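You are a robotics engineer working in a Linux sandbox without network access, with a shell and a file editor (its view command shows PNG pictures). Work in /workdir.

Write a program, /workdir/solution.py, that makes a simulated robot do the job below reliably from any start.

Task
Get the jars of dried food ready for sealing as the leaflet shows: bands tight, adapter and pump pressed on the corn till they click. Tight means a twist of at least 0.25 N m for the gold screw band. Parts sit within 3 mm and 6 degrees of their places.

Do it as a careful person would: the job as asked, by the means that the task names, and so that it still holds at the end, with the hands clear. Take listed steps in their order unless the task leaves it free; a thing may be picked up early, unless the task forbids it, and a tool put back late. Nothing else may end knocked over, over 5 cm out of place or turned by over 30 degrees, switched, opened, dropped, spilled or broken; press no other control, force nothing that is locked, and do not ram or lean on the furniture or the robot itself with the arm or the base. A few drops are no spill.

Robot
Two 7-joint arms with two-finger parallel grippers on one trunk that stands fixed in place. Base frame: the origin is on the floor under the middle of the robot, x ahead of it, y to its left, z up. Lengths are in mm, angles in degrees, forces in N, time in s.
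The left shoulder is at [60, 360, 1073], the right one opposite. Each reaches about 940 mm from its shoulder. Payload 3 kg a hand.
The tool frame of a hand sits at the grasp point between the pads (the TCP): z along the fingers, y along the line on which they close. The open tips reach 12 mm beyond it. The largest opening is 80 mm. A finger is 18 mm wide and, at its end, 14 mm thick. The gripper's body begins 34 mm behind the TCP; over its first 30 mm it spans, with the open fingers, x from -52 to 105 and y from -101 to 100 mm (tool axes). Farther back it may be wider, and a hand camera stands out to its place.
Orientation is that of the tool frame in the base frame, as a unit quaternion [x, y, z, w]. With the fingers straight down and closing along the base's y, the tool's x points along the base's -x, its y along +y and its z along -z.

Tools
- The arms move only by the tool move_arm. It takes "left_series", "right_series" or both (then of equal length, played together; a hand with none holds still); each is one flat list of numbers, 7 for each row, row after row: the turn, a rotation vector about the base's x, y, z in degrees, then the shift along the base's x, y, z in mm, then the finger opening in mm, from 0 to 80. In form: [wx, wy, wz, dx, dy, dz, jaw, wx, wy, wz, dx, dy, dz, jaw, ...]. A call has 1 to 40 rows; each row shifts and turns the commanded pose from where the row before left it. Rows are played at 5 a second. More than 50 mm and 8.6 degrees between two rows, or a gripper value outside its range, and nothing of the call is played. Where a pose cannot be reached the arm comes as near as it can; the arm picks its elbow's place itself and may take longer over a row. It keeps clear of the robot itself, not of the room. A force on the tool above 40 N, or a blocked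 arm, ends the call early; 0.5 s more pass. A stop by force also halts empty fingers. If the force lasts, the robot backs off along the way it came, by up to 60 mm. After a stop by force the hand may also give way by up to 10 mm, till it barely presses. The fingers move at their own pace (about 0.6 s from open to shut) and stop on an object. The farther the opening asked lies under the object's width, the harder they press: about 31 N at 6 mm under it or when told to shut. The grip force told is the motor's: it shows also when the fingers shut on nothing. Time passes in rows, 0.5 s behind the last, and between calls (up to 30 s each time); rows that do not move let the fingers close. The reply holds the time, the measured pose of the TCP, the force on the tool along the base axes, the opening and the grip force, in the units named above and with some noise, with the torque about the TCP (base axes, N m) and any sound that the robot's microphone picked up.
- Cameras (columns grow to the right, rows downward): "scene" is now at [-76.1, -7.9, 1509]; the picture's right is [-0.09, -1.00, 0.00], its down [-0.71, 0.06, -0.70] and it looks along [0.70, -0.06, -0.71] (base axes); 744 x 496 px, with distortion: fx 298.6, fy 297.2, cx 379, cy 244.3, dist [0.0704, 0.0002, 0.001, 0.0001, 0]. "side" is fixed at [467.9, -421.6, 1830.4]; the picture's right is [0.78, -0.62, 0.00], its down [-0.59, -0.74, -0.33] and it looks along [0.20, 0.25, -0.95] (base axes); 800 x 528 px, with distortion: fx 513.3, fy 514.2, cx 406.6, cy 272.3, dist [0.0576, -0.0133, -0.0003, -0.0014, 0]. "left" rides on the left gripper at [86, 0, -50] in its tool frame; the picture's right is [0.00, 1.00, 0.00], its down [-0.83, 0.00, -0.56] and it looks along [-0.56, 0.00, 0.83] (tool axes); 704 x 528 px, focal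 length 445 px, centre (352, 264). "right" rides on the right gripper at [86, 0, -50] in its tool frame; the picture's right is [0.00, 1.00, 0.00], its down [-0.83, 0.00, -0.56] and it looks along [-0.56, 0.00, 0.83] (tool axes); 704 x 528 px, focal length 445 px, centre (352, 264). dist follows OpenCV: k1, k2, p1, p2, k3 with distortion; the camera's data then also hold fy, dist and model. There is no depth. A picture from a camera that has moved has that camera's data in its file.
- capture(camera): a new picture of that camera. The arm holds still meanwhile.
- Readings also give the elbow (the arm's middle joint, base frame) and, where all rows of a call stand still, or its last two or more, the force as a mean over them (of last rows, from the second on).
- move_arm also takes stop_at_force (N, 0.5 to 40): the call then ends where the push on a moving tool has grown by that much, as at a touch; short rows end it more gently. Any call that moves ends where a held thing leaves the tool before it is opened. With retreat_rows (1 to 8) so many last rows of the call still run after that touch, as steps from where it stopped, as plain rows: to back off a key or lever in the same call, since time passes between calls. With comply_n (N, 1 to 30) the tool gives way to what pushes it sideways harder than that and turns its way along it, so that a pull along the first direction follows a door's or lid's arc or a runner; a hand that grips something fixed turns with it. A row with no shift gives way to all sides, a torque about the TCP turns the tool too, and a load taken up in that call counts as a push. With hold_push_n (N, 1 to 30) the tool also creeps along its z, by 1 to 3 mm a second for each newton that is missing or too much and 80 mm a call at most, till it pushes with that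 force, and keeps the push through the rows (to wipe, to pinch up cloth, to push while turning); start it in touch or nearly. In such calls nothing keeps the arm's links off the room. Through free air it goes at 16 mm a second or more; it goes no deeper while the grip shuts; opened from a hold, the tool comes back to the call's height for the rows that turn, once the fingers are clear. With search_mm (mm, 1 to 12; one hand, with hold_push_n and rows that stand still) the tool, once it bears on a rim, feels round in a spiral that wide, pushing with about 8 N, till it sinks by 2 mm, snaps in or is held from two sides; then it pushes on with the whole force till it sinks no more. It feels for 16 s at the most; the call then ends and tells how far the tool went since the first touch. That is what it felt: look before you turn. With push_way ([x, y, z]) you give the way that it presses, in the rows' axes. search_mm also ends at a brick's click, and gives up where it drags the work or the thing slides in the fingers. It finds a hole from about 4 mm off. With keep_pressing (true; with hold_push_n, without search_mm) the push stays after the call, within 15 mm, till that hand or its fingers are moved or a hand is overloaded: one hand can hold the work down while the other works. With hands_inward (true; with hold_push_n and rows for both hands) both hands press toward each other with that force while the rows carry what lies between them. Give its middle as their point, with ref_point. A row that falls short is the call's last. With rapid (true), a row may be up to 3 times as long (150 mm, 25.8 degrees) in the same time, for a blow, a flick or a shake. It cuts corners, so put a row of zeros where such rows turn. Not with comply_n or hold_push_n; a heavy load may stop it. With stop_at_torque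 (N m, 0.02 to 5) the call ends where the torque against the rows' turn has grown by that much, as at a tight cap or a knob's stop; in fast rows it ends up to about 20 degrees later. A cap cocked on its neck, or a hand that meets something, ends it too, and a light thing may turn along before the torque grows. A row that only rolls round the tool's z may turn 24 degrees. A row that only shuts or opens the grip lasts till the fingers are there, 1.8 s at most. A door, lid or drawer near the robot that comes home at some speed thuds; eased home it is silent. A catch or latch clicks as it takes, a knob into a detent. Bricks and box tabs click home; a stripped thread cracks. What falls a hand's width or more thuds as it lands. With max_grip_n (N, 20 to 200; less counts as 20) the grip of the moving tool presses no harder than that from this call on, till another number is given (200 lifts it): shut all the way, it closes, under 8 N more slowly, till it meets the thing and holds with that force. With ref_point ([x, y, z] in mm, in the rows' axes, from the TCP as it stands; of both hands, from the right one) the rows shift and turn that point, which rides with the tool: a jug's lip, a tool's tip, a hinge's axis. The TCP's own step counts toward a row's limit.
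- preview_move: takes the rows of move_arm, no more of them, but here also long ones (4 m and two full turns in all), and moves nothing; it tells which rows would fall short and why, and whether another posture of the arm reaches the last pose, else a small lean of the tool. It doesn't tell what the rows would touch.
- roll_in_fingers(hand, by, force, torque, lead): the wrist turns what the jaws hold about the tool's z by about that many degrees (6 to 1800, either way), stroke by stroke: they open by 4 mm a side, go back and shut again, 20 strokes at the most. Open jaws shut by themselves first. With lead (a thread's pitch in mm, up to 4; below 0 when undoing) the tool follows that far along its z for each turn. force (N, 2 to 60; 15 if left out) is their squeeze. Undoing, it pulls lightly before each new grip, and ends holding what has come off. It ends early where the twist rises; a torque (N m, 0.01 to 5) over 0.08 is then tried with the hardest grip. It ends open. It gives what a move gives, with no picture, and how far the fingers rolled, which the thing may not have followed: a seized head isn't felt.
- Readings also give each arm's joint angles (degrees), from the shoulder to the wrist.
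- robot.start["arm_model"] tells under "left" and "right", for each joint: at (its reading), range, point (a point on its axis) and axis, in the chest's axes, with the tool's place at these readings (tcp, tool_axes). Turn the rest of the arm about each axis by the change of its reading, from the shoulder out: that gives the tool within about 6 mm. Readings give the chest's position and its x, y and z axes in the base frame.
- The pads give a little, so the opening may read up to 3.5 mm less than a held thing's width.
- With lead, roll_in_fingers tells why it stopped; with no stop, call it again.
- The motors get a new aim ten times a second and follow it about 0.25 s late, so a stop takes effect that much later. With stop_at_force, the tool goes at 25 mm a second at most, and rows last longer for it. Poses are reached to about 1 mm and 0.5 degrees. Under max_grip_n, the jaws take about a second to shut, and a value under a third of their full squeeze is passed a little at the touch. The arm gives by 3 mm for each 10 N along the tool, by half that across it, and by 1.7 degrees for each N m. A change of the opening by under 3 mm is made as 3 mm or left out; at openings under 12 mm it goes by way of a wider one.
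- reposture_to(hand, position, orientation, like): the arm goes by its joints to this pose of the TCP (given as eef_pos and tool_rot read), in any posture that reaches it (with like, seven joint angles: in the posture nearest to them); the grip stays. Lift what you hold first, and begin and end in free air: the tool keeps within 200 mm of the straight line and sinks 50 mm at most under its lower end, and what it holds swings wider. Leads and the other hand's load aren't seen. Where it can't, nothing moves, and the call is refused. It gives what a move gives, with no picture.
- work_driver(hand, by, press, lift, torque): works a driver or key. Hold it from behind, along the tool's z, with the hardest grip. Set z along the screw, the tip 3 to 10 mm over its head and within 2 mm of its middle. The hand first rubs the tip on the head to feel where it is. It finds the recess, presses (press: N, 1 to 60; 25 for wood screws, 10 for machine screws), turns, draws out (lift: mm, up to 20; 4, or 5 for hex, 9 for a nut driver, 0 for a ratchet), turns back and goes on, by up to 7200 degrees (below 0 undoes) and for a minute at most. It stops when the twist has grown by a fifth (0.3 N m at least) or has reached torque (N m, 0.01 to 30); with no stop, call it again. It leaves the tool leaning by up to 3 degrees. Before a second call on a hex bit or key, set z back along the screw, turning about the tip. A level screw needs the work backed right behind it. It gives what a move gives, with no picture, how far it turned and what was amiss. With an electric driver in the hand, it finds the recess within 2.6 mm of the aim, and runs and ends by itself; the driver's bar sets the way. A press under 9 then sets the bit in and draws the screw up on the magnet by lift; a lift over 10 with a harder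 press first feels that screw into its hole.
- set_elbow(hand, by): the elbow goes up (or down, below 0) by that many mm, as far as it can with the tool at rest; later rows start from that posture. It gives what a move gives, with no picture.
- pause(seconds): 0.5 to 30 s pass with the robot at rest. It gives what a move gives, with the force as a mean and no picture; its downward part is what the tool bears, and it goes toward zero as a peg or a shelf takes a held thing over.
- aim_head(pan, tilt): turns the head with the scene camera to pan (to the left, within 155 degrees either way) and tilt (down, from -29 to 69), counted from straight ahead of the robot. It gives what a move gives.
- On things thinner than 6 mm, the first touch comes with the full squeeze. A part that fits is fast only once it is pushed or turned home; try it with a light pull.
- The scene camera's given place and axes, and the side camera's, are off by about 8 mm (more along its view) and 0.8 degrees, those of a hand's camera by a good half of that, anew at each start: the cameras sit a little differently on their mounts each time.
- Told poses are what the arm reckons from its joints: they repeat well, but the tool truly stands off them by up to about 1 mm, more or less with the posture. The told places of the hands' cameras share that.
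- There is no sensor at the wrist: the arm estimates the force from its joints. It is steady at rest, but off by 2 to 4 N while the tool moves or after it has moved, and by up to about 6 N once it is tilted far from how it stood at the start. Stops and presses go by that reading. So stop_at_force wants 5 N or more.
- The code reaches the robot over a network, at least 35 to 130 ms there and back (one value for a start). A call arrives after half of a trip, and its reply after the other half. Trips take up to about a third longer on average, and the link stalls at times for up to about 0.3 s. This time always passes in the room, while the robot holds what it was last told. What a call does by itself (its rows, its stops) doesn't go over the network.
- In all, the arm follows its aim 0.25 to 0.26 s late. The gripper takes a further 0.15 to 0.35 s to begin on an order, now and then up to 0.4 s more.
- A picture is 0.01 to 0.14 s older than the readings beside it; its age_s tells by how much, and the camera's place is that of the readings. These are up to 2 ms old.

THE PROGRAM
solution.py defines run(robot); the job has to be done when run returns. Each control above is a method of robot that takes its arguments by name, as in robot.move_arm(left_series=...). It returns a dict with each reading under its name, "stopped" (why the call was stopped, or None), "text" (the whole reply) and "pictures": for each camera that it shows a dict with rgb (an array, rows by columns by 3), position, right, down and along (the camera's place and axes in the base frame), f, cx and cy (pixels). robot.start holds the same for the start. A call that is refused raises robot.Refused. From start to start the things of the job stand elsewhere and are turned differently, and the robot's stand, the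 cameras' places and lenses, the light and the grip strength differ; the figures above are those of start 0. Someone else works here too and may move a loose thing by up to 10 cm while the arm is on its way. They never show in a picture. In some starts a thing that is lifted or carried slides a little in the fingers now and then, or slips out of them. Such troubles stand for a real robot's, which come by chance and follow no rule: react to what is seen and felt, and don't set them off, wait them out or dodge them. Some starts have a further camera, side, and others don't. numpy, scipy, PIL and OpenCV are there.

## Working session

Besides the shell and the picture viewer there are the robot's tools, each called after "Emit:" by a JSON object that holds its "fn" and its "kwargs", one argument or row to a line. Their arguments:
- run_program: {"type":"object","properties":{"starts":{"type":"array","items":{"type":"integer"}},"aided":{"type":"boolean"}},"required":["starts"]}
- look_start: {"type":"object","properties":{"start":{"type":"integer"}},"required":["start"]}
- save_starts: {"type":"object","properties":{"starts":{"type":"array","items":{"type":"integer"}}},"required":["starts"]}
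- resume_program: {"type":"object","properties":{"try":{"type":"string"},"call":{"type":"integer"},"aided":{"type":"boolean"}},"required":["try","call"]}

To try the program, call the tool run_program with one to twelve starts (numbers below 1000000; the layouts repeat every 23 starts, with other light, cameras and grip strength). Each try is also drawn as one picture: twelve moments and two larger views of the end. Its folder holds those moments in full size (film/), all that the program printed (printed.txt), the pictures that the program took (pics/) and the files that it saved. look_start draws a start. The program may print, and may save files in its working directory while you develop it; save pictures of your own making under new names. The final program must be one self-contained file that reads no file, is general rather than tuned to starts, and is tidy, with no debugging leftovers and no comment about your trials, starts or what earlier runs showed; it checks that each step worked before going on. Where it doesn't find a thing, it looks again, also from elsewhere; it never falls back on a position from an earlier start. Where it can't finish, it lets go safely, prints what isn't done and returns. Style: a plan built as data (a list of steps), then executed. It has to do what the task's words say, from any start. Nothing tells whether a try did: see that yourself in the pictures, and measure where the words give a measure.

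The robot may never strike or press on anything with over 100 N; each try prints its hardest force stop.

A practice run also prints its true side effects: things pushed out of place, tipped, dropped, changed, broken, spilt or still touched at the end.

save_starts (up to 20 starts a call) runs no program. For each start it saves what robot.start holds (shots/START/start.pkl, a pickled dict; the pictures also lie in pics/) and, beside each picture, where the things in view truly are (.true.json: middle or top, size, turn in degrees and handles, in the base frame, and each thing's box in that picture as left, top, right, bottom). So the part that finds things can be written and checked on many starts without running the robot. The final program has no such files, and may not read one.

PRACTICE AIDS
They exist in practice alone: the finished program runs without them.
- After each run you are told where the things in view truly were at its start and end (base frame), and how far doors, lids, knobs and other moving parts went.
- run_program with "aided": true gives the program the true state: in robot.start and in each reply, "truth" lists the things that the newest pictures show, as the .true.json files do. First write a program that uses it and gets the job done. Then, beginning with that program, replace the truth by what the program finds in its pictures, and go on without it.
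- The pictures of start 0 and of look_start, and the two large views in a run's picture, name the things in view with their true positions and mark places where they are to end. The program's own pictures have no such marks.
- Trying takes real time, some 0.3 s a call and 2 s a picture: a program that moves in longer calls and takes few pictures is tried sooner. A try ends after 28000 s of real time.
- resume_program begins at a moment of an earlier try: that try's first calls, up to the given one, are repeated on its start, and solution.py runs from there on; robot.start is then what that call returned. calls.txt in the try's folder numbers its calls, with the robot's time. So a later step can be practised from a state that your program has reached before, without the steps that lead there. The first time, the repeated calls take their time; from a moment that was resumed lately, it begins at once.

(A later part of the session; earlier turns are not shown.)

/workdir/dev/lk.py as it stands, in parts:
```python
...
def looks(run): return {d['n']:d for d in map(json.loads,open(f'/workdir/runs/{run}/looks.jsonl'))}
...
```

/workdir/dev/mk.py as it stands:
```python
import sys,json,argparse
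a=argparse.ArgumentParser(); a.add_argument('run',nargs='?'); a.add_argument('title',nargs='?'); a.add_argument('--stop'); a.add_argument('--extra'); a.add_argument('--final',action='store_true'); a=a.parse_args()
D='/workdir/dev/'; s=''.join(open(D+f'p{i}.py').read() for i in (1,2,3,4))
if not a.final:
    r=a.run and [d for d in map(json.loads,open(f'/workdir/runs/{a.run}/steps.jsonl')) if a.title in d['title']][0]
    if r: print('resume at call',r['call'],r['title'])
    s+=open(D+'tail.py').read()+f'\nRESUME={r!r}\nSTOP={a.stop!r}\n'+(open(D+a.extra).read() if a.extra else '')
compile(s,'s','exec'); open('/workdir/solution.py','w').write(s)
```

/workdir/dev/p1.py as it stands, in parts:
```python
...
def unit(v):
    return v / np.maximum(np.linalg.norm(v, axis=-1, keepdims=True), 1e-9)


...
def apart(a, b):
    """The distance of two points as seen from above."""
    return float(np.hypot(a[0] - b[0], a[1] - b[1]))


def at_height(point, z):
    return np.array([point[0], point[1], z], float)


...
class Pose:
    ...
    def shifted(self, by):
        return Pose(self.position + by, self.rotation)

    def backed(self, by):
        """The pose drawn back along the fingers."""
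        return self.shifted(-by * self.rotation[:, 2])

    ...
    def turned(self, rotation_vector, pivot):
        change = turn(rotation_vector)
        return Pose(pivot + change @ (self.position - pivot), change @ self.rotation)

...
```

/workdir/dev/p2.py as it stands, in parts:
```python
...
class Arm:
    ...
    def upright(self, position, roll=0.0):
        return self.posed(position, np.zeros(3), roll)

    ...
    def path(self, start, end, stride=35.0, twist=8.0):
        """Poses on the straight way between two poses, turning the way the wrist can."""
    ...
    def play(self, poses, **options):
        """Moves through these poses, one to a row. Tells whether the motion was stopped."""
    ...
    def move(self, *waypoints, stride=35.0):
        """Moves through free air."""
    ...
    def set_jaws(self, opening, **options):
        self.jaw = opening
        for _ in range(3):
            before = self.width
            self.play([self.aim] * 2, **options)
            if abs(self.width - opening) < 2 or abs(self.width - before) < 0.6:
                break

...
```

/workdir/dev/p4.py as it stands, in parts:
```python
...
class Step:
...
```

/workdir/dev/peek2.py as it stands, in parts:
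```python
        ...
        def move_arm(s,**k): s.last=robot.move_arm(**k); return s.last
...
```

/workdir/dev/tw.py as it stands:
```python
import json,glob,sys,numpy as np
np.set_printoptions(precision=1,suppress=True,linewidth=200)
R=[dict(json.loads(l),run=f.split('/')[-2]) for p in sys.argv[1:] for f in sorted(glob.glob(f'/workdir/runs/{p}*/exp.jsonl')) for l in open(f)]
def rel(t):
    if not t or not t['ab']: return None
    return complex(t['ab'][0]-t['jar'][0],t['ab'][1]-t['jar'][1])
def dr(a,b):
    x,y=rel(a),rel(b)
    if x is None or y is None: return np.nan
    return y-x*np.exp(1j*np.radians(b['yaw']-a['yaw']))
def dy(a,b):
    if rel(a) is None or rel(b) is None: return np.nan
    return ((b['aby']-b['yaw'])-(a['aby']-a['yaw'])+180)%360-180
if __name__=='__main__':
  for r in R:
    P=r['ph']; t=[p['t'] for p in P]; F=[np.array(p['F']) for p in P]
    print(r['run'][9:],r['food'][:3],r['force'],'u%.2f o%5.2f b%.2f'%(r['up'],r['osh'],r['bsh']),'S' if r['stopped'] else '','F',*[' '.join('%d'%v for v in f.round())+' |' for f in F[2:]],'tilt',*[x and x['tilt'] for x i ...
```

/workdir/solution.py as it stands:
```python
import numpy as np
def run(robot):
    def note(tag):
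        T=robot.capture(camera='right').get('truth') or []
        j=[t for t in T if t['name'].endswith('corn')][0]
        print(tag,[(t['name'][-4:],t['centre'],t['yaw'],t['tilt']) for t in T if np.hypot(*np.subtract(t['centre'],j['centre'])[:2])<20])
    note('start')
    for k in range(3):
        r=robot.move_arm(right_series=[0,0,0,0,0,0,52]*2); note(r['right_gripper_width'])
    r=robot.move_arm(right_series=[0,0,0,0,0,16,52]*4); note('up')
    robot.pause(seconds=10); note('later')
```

Emit:
{"fn": "resume_program", "kwargs": {
  "try": "069_start20",
  "call": 127,
  "aided": true
}}

```text
start 20: the program ran to its end; ended at 280 s after 11 calls; force stops 0; side effects: none; picture: runs/070_start20/film.png
truly, at the start (base frame, mm): jar holder middle [712.0, -120.0, 758.0], turned -7.0 degrees; jar of dried corn middle [535.0, 71.0, 793.0], turned -109.0 degrees; oxygen absorber middle [530.0, 290.0, 752.0], turned -90.0 degrees; gold jar lid middle [541.0, -325.0, 758.0], turned -90.0 degrees; jar of dried peas middle [533.0, 200.0, 793.0], turned -46.0 degrees; oxygen absorber middle [588.0, 311.0, 752.0], turned 167.0 degrees; gold jar lid middle [541.0, -425.0, 758.0], turned -90.0 degrees; jar of dried carrots middle [645.0, 85.0, 793.0], turned -90.0 degrees; oxygen absorber middle [722.0, 218.0, 752.0], turned 169.0 degrees; gold jar lid middle [645.0, -325.0, 758.0], turned -90.0 degrees; jar of dried beets middle [645.0, 185.0, 793.0], turned -90.0 degrees; oxygen absorber middle [742.0, 301.0, 752.0], turned -116.0 degrees; gold jar lid middle [645.0, -425.0, 758.0], turned -90.0 degrees; gold screw band middle [541.0, -525.0, 753.0], turned -90.0 degrees; gold screw band middle [645.0, -525.0, 753.0], turned -90.0 degrees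; gold screw band middle [746.0, -451.0, 753.0], turned -139.0 degrees
truly, at the end (base frame, mm): jar holder middle [673.0, -118.0, 758.0], turned -6.0 degrees; jar of dried corn middle [723.0, -178.0, 808.0], turned -99.0 degrees; oxygen absorber middle [530.0, 290.0, 752.0], turned -90.0 degrees; gold jar lid middle [541.0, -325.0, 758.0], turned -90.0 degrees; jar of dried peas middle [533.0, 200.0, 793.0], turned -46.0 degrees; oxygen absorber middle [588.0, 311.0, 752.0], turned 167.0 degrees; gold jar lid middle [541.0, -425.0, 758.0], turned -90.0 degrees; jar of dried carrots middle [645.0, 85.0, 793.0], turned -90.0 degrees; oxygen absorber middle [722.0, 218.0, 752.0], turned 169.0 degrees; gold jar lid middle [645.0, -325.0, 758.0], turned -90.0 degrees; jar of dried beets middle [645.0, 185.0, 793.0], turned -90.0 degrees; oxygen absorber middle [719.0, -177.0, 835.0], turned -65.0 degrees; gold jar lid middle [723.0, -178.0, 857.0], turned -70.0 degrees; gold screw band middle [541.0, -525.0, 753.0], turned -90.0 degrees; gold screw band middle [645.0, -525.0, 753.0], turned -90.0 degrees; gold screw band middle [746.0, -451.0, 753.0], turned -139.0 degrees
start [('corn', [724.0, -179.0, 808.0], -100.0, 0), ('rber', [723.0, -181.0, 835.0], -66.0, 0), (' lid', [723.0, -179.0, 857.0], -70.0, 0)]
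52.0 [('corn', [723.0, -178.0, 808.0], -99.0, 0), ('rber', [719.0, -177.0, 835.0], -65.0, 0), (' lid', [723.0, -178.0, 857.0], -70.0, 0)]
52.0 [('corn', [723.0, -178.0, 808.0], -99.0, 0), ('rber', [719.0, -177.0, 835.0], -65.0, 0), (' lid', [723.0, -178.0, 857.0], -70.0, 0)]
52.0 [('corn', [723.0, -178.0, 808.0], -99.0, 0), ('rber', [719.0, -177.0, 835.0], -65.0, 0), (' lid', [723.0, -178.0, 857.0], -70.0, 0)]
up [('corn', [723.0, -178.0, 808.0], -99.0, 0), ('rber', [719.0, -177.0, 835.0], -65.0, 0), (' lid', [723.0, -178.0, 857.0], -70.0, 0)]
later [('corn', [723.0, -178.0, 808.0], -99.0, 0), ('rber', [719.0, -177.0, 835.0], -65.0, 0), (' lid', [723.0, -178.0, 857.0], -70.0, 0)]
```

```bash
cd /workdir/runs; tail -18 069_start20/calls.txt
```

```text
116 248.8 s capture
117 250.1 s move_arm
118 250.2 s capture
119 251.4 s move_arm
120 252.8 s move_arm
121 252.9 s capture
122 256.9 s move_arm
123 258.6 s move_arm
124 259.6 s move_arm
125 259.7 s capture
126 261.9 s move_arm
127 263.3 s move_arm
128 263.4 s capture
129 265.3 s move_arm
130 266.7 s move_arm
131 266.8 s capture
132 266.9 s capture
133 270.7 s move_arm
```

```bash
cd /workdir/dev; cat > peek.py <<'EOF'
import numpy as np
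def run(robot):
    def note(tag,r):
        T=robot.capture(camera='right').get('truth') or []
        j=[t for t in T if t['name'].endswith('corn')][0]
        print(tag,[r['right_'+k] for k in ('eef_pos','contact_force','wrist_torque','gripper_width','gripper_force')],[l for l in r['text'].splitlines() if 'heard' in l],[(t['name'][-4:],t['centre'],t['yaw'],t['tilt']) for t in T if np.hypot(*np.subtract(t['centre'],j['centre'])[:2])<20 or 'holder' in t['name']])
    note('start',robot.start)
    note('open',robot.move_arm(right_series=[0,0,0,0,0,0,52]*3))
EOF
cp peek.py ../solution.py
```

```text
(no output)
```

Emit:
{"fn": "resume_program", "kwargs": {
  "try": "069_start20",
  "call": 127,
  "aided": true
}}

```text
start 20: the program ran to its end; ended at 266 s after 3 calls; force stops 0; side effects: none; picture: runs/071_start20/film.png
truly, at the start (base frame, mm): jar holder middle [712.0, -120.0, 758.0], turned -7.0 degrees; jar of dried corn middle [535.0, 71.0, 793.0], turned -109.0 degrees; oxygen absorber middle [530.0, 290.0, 752.0], turned -90.0 degrees; gold jar lid middle [541.0, -325.0, 758.0], turned -90.0 degrees; jar of dried peas middle [533.0, 200.0, 793.0], turned -46.0 degrees; oxygen absorber middle [588.0, 311.0, 752.0], turned 167.0 degrees; gold jar lid middle [541.0, -425.0, 758.0], turned -90.0 degrees; jar of dried carrots middle [645.0, 85.0, 793.0], turned -90.0 degrees; oxygen absorber middle [722.0, 218.0, 752.0], turned 169.0 degrees; gold jar lid middle [645.0, -325.0, 758.0], turned -90.0 degrees; jar of dried beets middle [645.0, 185.0, 793.0], turned -90.0 degrees; oxygen absorber middle [742.0, 301.0, 752.0], turned -116.0 degrees; gold jar lid middle [645.0, -425.0, 758.0], turned -90.0 degrees; gold screw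 band middle [541.0, -525.0, 753.0], turned -90.0 degrees; gold screw band middle [645.0, -525.0, 753.0], turned -90.0 degrees; gold screw band middle [746.0, -451.0, 753.0], turned -139.0 degrees
truly, at the end (base frame, mm): jar holder middle [673.0, -118.0, 758.0], turned -6.0 degrees; jar of dried corn middle [723.0, -178.0, 808.0], turned -99.0 degrees; oxygen absorber middle [530.0, 290.0, 752.0], turned -90.0 degrees; gold jar lid middle [541.0, -325.0, 758.0], turned -90.0 degrees; jar of dried peas middle [533.0, 200.0, 793.0], turned -46.0 degrees; oxygen absorber middle [588.0, 311.0, 752.0], turned 167.0 degrees; gold jar lid middle [541.0, -425.0, 758.0], turned -90.0 degrees; jar of dried carrots middle [645.0, 85.0, 793.0], turned -90.0 degrees; oxygen absorber middle [722.0, 218.0, 752.0], turned 169.0 degrees; gold jar lid middle [645.0, -325.0, 758.0], turned -90.0 degrees; jar of dried beets middle [645.0, 185.0, 793.0], turned -90.0 degrees; gold screw band middle [541.0, -525.0, 753.0], turned -90.0 degrees; gold screw band middle [645.0, -525.0, 753.0], turned -90.0 degrees; gold screw band middle [746.0, -451.0, 753.0], turned -139.0 degrees; teal jar adapter middle [723.0, -178.0, 866.0], turned -79.0 degrees; cordless vacuum pump middle [944.0, 235.0, 760.0], turned 179.0 degrees
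start [[723.8, -178.3, 891.5], [-0.3, -0.4, 3.5], [-0.01, 0.22, 0.04], 33.0, 27.6] [] [('lder', [673.0, -118.0, 758.0], -6.0, 0), ('corn', [724.0, -179.0, 808.0], -100.0, 0), ('pter', [724.0, -179.0, 866.0], -80.0, 0)]
open [[723.8, -178.3, 891.5], [0.0, 0.4, -0.4], [-0.18, 0.11, 0.08], 52.0, 0.1] [] [('lder', [673.0, -118.0, 758.0], -6.0, 0), ('corn', [723.0, -178.0, 808.0], -99.0, 0), ('pter', [723.0, -178.0, 866.0], -79.0, 0)]
```

```bash
cd /workdir/dev; cat > x13.py <<'EOF'

OUT=open('exp.jsonl','w')
def note(food):
    T=SPY.r.capture(camera='right').get('truth') or []
    j=[t for t in T if t['name'].endswith('dried '+food)][0]; o=[t for t in T if 'absorber' in t['name'] and apart(t['centre'],j['centre'])<35]
    return dict(jar=j['centre'],yaw=j.get('yaw'),tilt=j.get('tilt'),ab=o[0]['centre'] if o else None,aby=o[0].get('yaw') if o else None)
def experiment(job,food):
    arm=job.right; rng=np.random.default_rng(); R={}
    def rec(look=True):
        o=SPY.last; R['ph'].append(dict(F=o['right_contact_force'],T=o['right_wrist_torque'],p=o['right_eef_pos'],q=o['right_tool_rot'],w=o['right_gripper_width'],t=note(food) if look else None))
    jar=note(food)['jar']
    for k in range(36):
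        mode=k%3; dz=rng.uniform(-3,4); tilt=np.append(rng.normal(0,1.2,2),0); R=dict(mode=mode,dz=dz,tilt=tilt,ph=[])
        p=np.array([*(jar[:2]+rng.normal(0,.5,2)),889.5+dz]); pose=arm.upright(p).turned(tilt,p); arm.jaw=52
        arm.move(pose.backed(8),pose); rec(False); arm.set_jaws(0,max_grip_n=200); rec()
        out=0.11*20*unit(at_height(arm.aim.position-arm.shoulder,0))
        arm.play([arm.aim.shifted(-out*min(1,r/3)) for r in range(1,9)],hold_push_n=20,push_way=[0,0,-1]); rec(False)
        share=.4 if mode==1 else 1
        arm.play(arm.path(arm.aim,arm.aim.shifted(share*(10*UP+.85*out)),3))
        if mode==2: arm.set_jaws(0,max_grip_n=20)
        rec(); arm.set_jaws(52); rec(); jar=R['ph'][-1]['t']['jar']
        arm.play(arm.path(arm.aim,arm.aim.backed(12))); arm.aim=arm.pose
        print(json.dumps(R,default=lambda x:np.asarray(x).tolist()),file=OUT,flush=True)
PLAN[5:]=[s for s in PLAN[5:-1] if 'corn' in s.title]+[Step('cycles',experiment,('corn',))]
EOF
cat > tw3.py <<'EOF'
from tw import *
from scipy.spatial.transform import Rotation as Ro
import collections
G=collections.defaultdict(list)
for r in R:
    P=r['ph']; t=[p['t'] for p in P]; M=Ro.from_quat(P[3]['q']).as_matrix(); d=dr(t[3],t[4]); d0=dr(t[1],t[3])
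    F=np.subtract(P[3]['F'],P[4]['F']); T=np.subtract(P[3]['T'],P[4]['T']); G[r['mode']].append([abs(d0),abs(d),F[2],np.hypot(*F[:2]),10*np.hypot(*T[:2]),t[3]['jar'][2]-808,t[3]['tilt']])
    if max(abs(d),abs(d0))>1.7: print(r['run'][9:],r['mode'],'dz %.1f'%r['dz'],np.array(r['tilt'][:2]),'push %.1f open(tool)'%abs(d0),(np.array([d.real,d.imag,0])@M)[:2],'F',F@M,'T10',10*T@M,'z',t[3]['jar'][2],'t',t[3]['tilt'])
for k,v in sorted(G.items()): v=np.array(v); print(k,len(v),'rms push %.2f open %.2f'%tuple(np.sqrt(np.nanmean(v[:,:2]**2,0))),'mean Fz,Fxy,T10,lift,tilt',v[:,2:].mean(0))
EOF
python mk.py --extra x13.py
```

```text
(no output)
```

Emit:
{"fn": "run_program", "kwargs": {
  "starts": [20,49,32,54],
  "aided": true
}}

```text
start 20: the program ran to its end; ended at 656 s after 501 calls; force stops 0; side effects: none; picture: runs/072_start20/film.png
truly, at the start (base frame, mm): jar holder middle [712.0, -120.0, 758.0], turned -7.0 degrees; jar of dried corn middle [535.0, 71.0, 793.0], turned -109.0 degrees; oxygen absorber middle [530.0, 290.0, 752.0], turned -90.0 degrees; gold jar lid middle [541.0, -325.0, 758.0], turned -90.0 degrees; jar of dried peas middle [533.0, 200.0, 793.0], turned -46.0 degrees; oxygen absorber middle [588.0, 311.0, 752.0], turned 167.0 degrees; gold jar lid middle [541.0, -425.0, 758.0], turned -90.0 degrees; jar of dried carrots middle [645.0, 85.0, 793.0], turned -90.0 degrees; oxygen absorber middle [722.0, 218.0, 752.0], turned 169.0 degrees; gold jar lid middle [645.0, -325.0, 758.0], turned -90.0 degrees; jar of dried beets middle [645.0, 185.0, 793.0], turned -90.0 degrees; oxygen absorber middle [742.0, 301.0, 752.0], turned -116.0 degrees; gold jar lid middle [645.0, -425.0, 758.0], turned -90.0 degrees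; gold screw band middle [541.0, -525.0, 753.0], turned -90.0 degrees; gold screw band middle [645.0, -525.0, 753.0], turned -90.0 degrees; gold screw band middle [746.0, -451.0, 753.0], turned -139.0 degrees
truly, at the end (base frame, mm): jar holder middle [675.0, -118.0, 758.0], turned -6.0 degrees; jar of dried corn middle [727.0, -178.0, 808.0], turned -98.0 degrees; oxygen absorber middle [530.0, 290.0, 752.0], turned -90.0 degrees; gold jar lid middle [541.0, -325.0, 758.0], turned -90.0 degrees; jar of dried peas middle [533.0, 200.0, 793.0], turned -46.0 degrees; oxygen absorber middle [588.0, 311.0, 752.0], turned 167.0 degrees; gold jar lid middle [541.0, -425.0, 758.0], turned -90.0 degrees; jar of dried carrots middle [645.0, 85.0, 793.0], turned -90.0 degrees; oxygen absorber middle [722.0, 218.0, 752.0], turned 168.0 degrees; gold jar lid middle [645.0, -325.0, 758.0], turned -90.0 degrees; jar of dried beets middle [645.0, 185.0, 793.0], turned -90.0 degrees; oxygen absorber middle [728.0, -181.0, 835.0], turned -65.0 degrees; gold jar lid middle [727.0, -179.0, 857.0], turned -70.0 degrees; gold screw band middle [541.0, -525.0, 753.0], turned -90.0 degrees; gold screw band middle [645.0, -525.0, 753.0], turned -90.0 degrees; gold screw band middle [746.0, -451.0, 753.0], turned -139.0 degrees
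The jars are ready for sealing.

start 49: the program ran to its end; ended at 753 s after 550 calls; force stops 0; side effects: none; picture: runs/072_start49/film.png
truly, at the start (base frame, mm): jar holder middle [709.0, -174.0, 758.0], turned -84.0 degrees; jar of dried corn middle [591.0, 35.0, 793.0], turned -90.0 degrees; oxygen absorber middle [510.0, 120.0, 748.0], turned -62.0 degrees; gold jar lid middle [592.0, -371.0, 758.0], turned -92.0 degrees; jar of dried peas middle [591.0, 135.0, 793.0], turned -90.0 degrees; oxygen absorber middle [579.0, 224.0, 752.0], turned -93.0 degrees; gold jar lid middle [589.0, -471.0, 758.0], turned -92.0 degrees; jar of dried carrots middle [695.0, 35.0, 793.0], turned -90.0 degrees; oxygen absorber middle [720.0, 240.0, 752.0], turned -90.0 degrees; gold jar lid middle [696.0, -374.0, 758.0], turned -92.0 degrees; jar of dried beets middle [695.0, 135.0, 793.0], turned -90.0 degrees; oxygen absorber middle [820.0, 221.0, 752.0], turned 59.0 degrees; gold jar lid middle [693.0, -474.0, 758.0], turned -92.0 degrees; gold screw band middle [586.0, -571.0, 753.0], turned -92.0 degrees; gold screw band middle [690.0, -574.0, 753.0], turned -92.0 degrees; gold screw band middle [803.0, -533.0, 753.0], turned -167.0 degrees
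truly, at the end (base frame, mm): jar holder middle [630.0, -164.0, 758.0], turned -84.0 degrees; jar of dried corn middle [581.0, -227.0, 808.0], turned 146.0 degrees; oxygen absorber middle [510.0, 120.0, 748.0], turned -62.0 degrees; gold jar lid middle [592.0, -371.0, 758.0], turned -92.0 degrees; jar of dried peas middle [591.0, 135.0, 793.0], turned -90.0 degrees; oxygen absorber middle [579.0, 224.0, 752.0], turned -93.0 degrees; gold jar lid middle [589.0, -471.0, 758.0], turned -92.0 degrees; jar of dried carrots middle [695.0, 35.0, 793.0], turned -90.0 degrees; oxygen absorber middle [582.0, -230.0, 835.0], turned -113.0 degrees; gold jar lid middle [696.0, -374.0, 758.0], turned -92.0 degrees; jar of dried beets middle [695.0, 135.0, 793.0], turned -90.0 degrees; oxygen absorber middle [820.0, 221.0, 752.0], turned 60.0 degrees; gold jar lid middle [581.0, -227.0, 857.0], turned -85.0 degrees; gold screw band middle [586.0, -571.0, 753.0], turned -92.0 degrees; gold screw band middle [690.0, -574.0, 753.0], turned -92.0 degrees; gold screw band middle [803.0, -533.0, 753.0], turned -167.0 degrees
press the adapter on the corn: the fingers met something on their way in
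press the adapter on the corn: the adapter is not to be seen where it was
The jars are ready for sealing.

start 32: the program ran to its end; ended at 624 s after 497 calls; force stops 0; side effects: none; picture: runs/072_start32/film.png
truly, at the start (base frame, mm): jar holder middle [729.0, 35.0, 758.0], turned -100.0 degrees; jar of dried corn middle [604.0, 238.0, 793.0], turned -89.0 degrees; oxygen absorber middle [596.0, 462.0, 752.0], turned 77.0 degrees; gold jar lid middle [574.0, -177.0, 758.0], turned -88.0 degrees; jar of dried peas middle [614.0, 339.0, 793.0], turned -98.0 degrees; oxygen absorber middle [665.0, 428.0, 752.0], turned 136.0 degrees; gold jar lid middle [577.0, -277.0, 758.0], turned -88.0 degrees; jar of dried carrots middle [708.0, 240.0, 793.0], turned -89.0 degrees; oxygen absorber middle [737.0, 475.0, 752.0], turned 97.0 degrees; gold jar lid middle [678.0, -173.0, 758.0], turned -88.0 degrees; jar of dried beets middle [705.0, 340.0, 793.0], turned -89.0 degrees; oxygen absorber middle [829.0, 431.0, 752.0], turned 153.0 degrees; gold jar lid middle [681.0, -273.0, 758.0], turned -88.0 degrees; gold screw band middle [581.0, -377.0, 753.0], turned -88.0 degrees; gold screw band middle [685.0, -373.0, 753.0], turned -88.0 degrees; gold screw band middle [783.0, -310.0, 753.0], turned -46.0 degrees
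truly, at the end (base frame, mm): jar holder middle [695.0, 26.0, 758.0], turned -99.0 degrees; jar of dried corn middle [633.0, -24.0, 808.0], turned -111.0 degrees; oxygen absorber middle [634.0, -25.0, 835.0], turned 87.0 degrees; gold jar lid middle [574.0, -177.0, 758.0], turned -88.0 degrees; jar of dried peas middle [614.0, 339.0, 793.0], turned -98.0 degrees; oxygen absorber middle [665.0, 428.0, 752.0], turned 136.0 degrees; gold jar lid middle [577.0, -277.0, 758.0], turned -88.0 degrees; jar of dried carrots middle [708.0, 240.0, 793.0], turned -89.0 degrees; oxygen absorber middle [737.0, 475.0, 752.0], turned 97.0 degrees; gold jar lid middle [678.0, -173.0, 758.0], turned -88.0 degrees; jar of dried beets middle [705.0, 340.0, 793.0], turned -89.0 degrees; oxygen absorber middle [829.0, 431.0, 752.0], turned 153.0 degrees; gold jar lid middle [633.0, -24.0, 857.0], turned -42.0 degrees; gold screw band middle [581.0, -377.0, 753.0], turned -88.0 degrees; gold screw band middle [685.0, -373.0, 753.0], turned -88.0 degrees; gold screw band middle [783.0, -310.0, 753.0], turned -46.0 degrees
The jars are ready for sealing.

start 54: the program ran to its end; ended at 626 s after 487 calls; force stops 0; side effects: none; picture: runs/072_start54/film.png
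truly, at the start (base frame, mm): jar holder middle [693.0, -29.0, 758.0], turned -92.0 degrees; jar of dried corn middle [541.0, 185.0, 793.0], turned -90.0 degrees; oxygen absorber middle [526.0, 411.0, 752.0], turned -61.0 degrees; gold jar lid middle [521.0, -227.0, 758.0], turned -89.0 degrees; jar of dried peas middle [541.0, 285.0, 793.0], turned -90.0 degrees; oxygen absorber middle [617.0, 404.0, 752.0], turned -12.0 degrees; gold jar lid middle [522.0, -327.0, 758.0], turned -89.0 degrees; jar of dried carrots middle [645.0, 185.0, 793.0], turned -90.0 degrees; oxygen absorber middle [676.0, 370.0, 752.0], turned 167.0 degrees; gold jar lid middle [625.0, -226.0, 758.0], turned -89.0 degrees; jar of dried beets middle [645.0, 285.0, 793.0], turned -90.0 degrees; oxygen absorber middle [771.0, 380.0, 752.0], turned -63.0 degrees; gold jar lid middle [626.0, -326.0, 758.0], turned -89.0 degrees; gold screw band middle [523.0, -427.0, 753.0], turned -89.0 degrees; gold screw band middle [627.0, -426.0, 753.0], turned -89.0 degrees; gold screw band middle [715.0, -387.0, 753.0], turned -83.0 degrees
truly, at the end (base frame, mm): jar holder middle [679.0, -27.0, 758.0], turned -92.0 degrees; jar of dried corn middle [622.0, -82.0, 808.0], turned -114.0 degrees; oxygen absorber middle [526.0, 411.0, 752.0], turned -61.0 degrees; gold jar lid middle [521.0, -227.0, 758.0], turned -89.0 degrees; jar of dried peas middle [541.0, 285.0, 793.0], turned -90.0 degrees; oxygen absorber middle [617.0, 404.0, 752.0], turned -12.0 degrees; gold jar lid middle [522.0, -327.0, 758.0], turned -89.0 degrees; jar of dried carrots middle [645.0, 185.0, 793.0], turned -90.0 degrees; oxygen absorber middle [676.0, 370.0, 752.0], turned 167.0 degrees; gold jar lid middle [625.0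, -226.0, 758.0], turned -89.0 degrees; jar of dried beets middle [645.0, 285.0, 793.0], turned -90.0 degrees; oxygen absorber middle [623.0, -83.0, 835.0], turned -138.0 degrees; gold jar lid middle [622.0, -82.0, 857.0], turned -54.0 degrees; gold screw band middle [523.0, -427.0, 753.0], turned -89.0 degrees; gold screw band middle [627.0, -426.0, 753.0], turned -89.0 degrees; gold screw band middle [715.0, -387.0, 753.0], turned -83.0 degrees
The jars are ready for sealing.
```

```bash
cd /workdir/dev; python tw3.py 072
```

```text
49 0 dz 2.1 [-0.3 -0.7] push 0.0 open(tool) [-1.  -1.7] F [-1.8 -1.4  0. ] T10 [-1.2  0.8 -0.5] z 808.0 t 0
0 48 rms push 0.54 open 0.65 mean Fz,Fxy,T10,lift,tilt [3.2 1.6 1.8 0.  0. ]
1 48 rms push 0.60 open 0.32 mean Fz,Fxy,T10,lift,tilt [13.5  2.4  2.3  0.   0. ]
2 48 rms push 0.61 open 0.60 mean Fz,Fxy,T10,lift,tilt [2.9 1.5 1.9 0.  0. ]
```

```bash
cd /workdir/dev; python dy.py 072; sed -n '/== press the ad/,/== cycles/p' ../runs/072_start49/log.txt | grep -v "survey\|tray\| l move\|LOOK left\|ring" | awk 'NR>8 && NR<22 || /TROUBLE|adapter|hold_push|force=8/' | cut -c1-140;  python - <<'EOF'
import json,numpy as np
for s in (20,49,32,54):
    o=[]
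    for l in open(f'/workdir/runs/072_start{s}/looks.jsonl'):
        d=json.loads(l); j=[t for t in d['truth'] if t['name'].endswith('corn')]
        if j:
            a=[np.subtract(t['centre'],j[0]['centre'])[:2] for t in d['truth'] if 'absorber' in t['name'] and np.hypot(*np.subtract(t['centre'],j[0]['centre'])[:2])<20]
            if a: o.append('%d:%d,%d'%(d['n'],*a[0]))
    print(s,*o[-9:])
EOF
```

```text
adapterP20 1 rms 1.4 yaw>1: 0
adapterP20 adapterP25 3 rms 1.2 yaw>1: 0
lidT 4 rms 0.9 yaw>1: 0
none 32 rms 0.2 yaw>1: 0
== press the adapter on the corn (call 110)
   sight adapter [ 800.6 -391.2  769.1] tilt 1.1@-152 e1.01 c1.00  moved [ 2.4  1.6 -0.8]
 #113 241s r move15 stop_at_force=8 [ 800.6 -391.6  791.6] F [ 0  0 -1] Tz 0.03 w 52.0 j3 1 ey -378 
 #116 247s r move14 [ 599.1 -197.3  971.1] F [ 2 -1 -1] Tz 0.11 w 32.8 j3 11 ey -330 
 #117 LOOK right
   load [0.8 0.  4.5] pitch -0.6 adapter [ 598.5 -198.1  948.1] tilt 0.7@43 e0.87 c0.95 
   sight lid [ 583.4 -226.5  857.2] tilt 0.0@-122 e0.97 c0.84 err [0.4 0.5 0.2] moved [0.9 0.9 0. ]
   sight lid [ 583.4 -226.5  857.2] tilt 0.0@-122 e0.97 c0.84 err [0.4 0.5 0.2] moved [0.9 0.9 0. ]
 #118 249s r move5 [ 584.1 -225.9  913. ] F [ 1  0 -1] Tz 0.05 w 32.8 j3 9 ey -334 
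 #119 250s r move3 stop_at_force=6 [ 584.2 -225.8  903.1] F [2 0 0] Tz 0.19 w 32.8 j3 9 ey -334 
 #120 252s r move2 [ 584.2 -225.8  903.2] F [2 0 0] Tz 0.18 w 51.7 j3 9 ey -334 
 #121 253s r move4 [ 583.3 -226.1  968.4] F [ 0  2 -5] Tz -0.15 w 51.7 j3 10 ey -336 
 #122 256s r move17 stop_at_force=8 [ 583.1 -226.4  922. ] F [1 1 0] Tz 0.08 w 51.7 j3 10 ey -334 row 13 (right): TOUCH as was asked; the co
   !! TROUBLE the fingers met something on their way in
 #123 259s r move13 [ 638.1 -171.1 1051.9] F [ 2  1 -1] Tz -0.24 w 51.7 j3 14 ey -314 
 #124 LOOK right
   sight adapter [ 582.5 -226.9  876.6] tilt 1.3@26 e1.13 c0.88  moved [ 1.5  0.  11.9]
   sight NONE adapter [ 582.  -226.9  864.7] None
   !! TROUBLE the adapter is not to be seen where it was
   sight adapter [ 582.8 -226.9  876.7] tilt 1.2@21 e1.13 c0.88  moved [ 1.8  0.  12. ]
   sight adapter [ 587.  -224.9  874.2] tilt 3.3@-148 e0.73 c0.94  moved [4.6 2.  9.5]
 #167 377s r move18 stop_at_force=8 [ 585.3 -226.1  896.4] F [ 0 -1  0] Tz 0.23 w 51.7 j3 17 ey -344 
 #170 381s r move8 hold_push_n=20 [ 585.4 -225.9  889.5] F [-1  0 20] Tz 0.18 w 33.3 j3 17 ey -345 
 #172 385s r move8 hold_push_n=25 [ 585.2 -225.8  884.8] F [-3 -1 24] Tz 0.14 w 33.3 j3 17 ey -345  heard: snap
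   sight adapter [ 583.1 -226.7  864.7] tilt 0.0@-176 e0.96 c1.00  moved [0.7 0.1 0. ]
20 76:0,2 86:-9,-1 94:0,-1 96:0,-1 101:0,-1 106:1,-1 108:1,-1 113:1,-1 127:0,-2
49 151:1,-2 153:1,-2 155:1,-2 158:1,-2 160:1,-2 162:1,-2 164:1,-2 166:1,-2 176:1,-1
32 76:0,0 81:1,-4 89:0,-1 92:0,-1 97:0,-1 102:0,-1 104:0,-1 109:0,-1 123:0,0
54 76:1,1 81:1,0 84:1,0 89:1,0 94:1,0 96:1,0 101:1,0 113:0,-1
```

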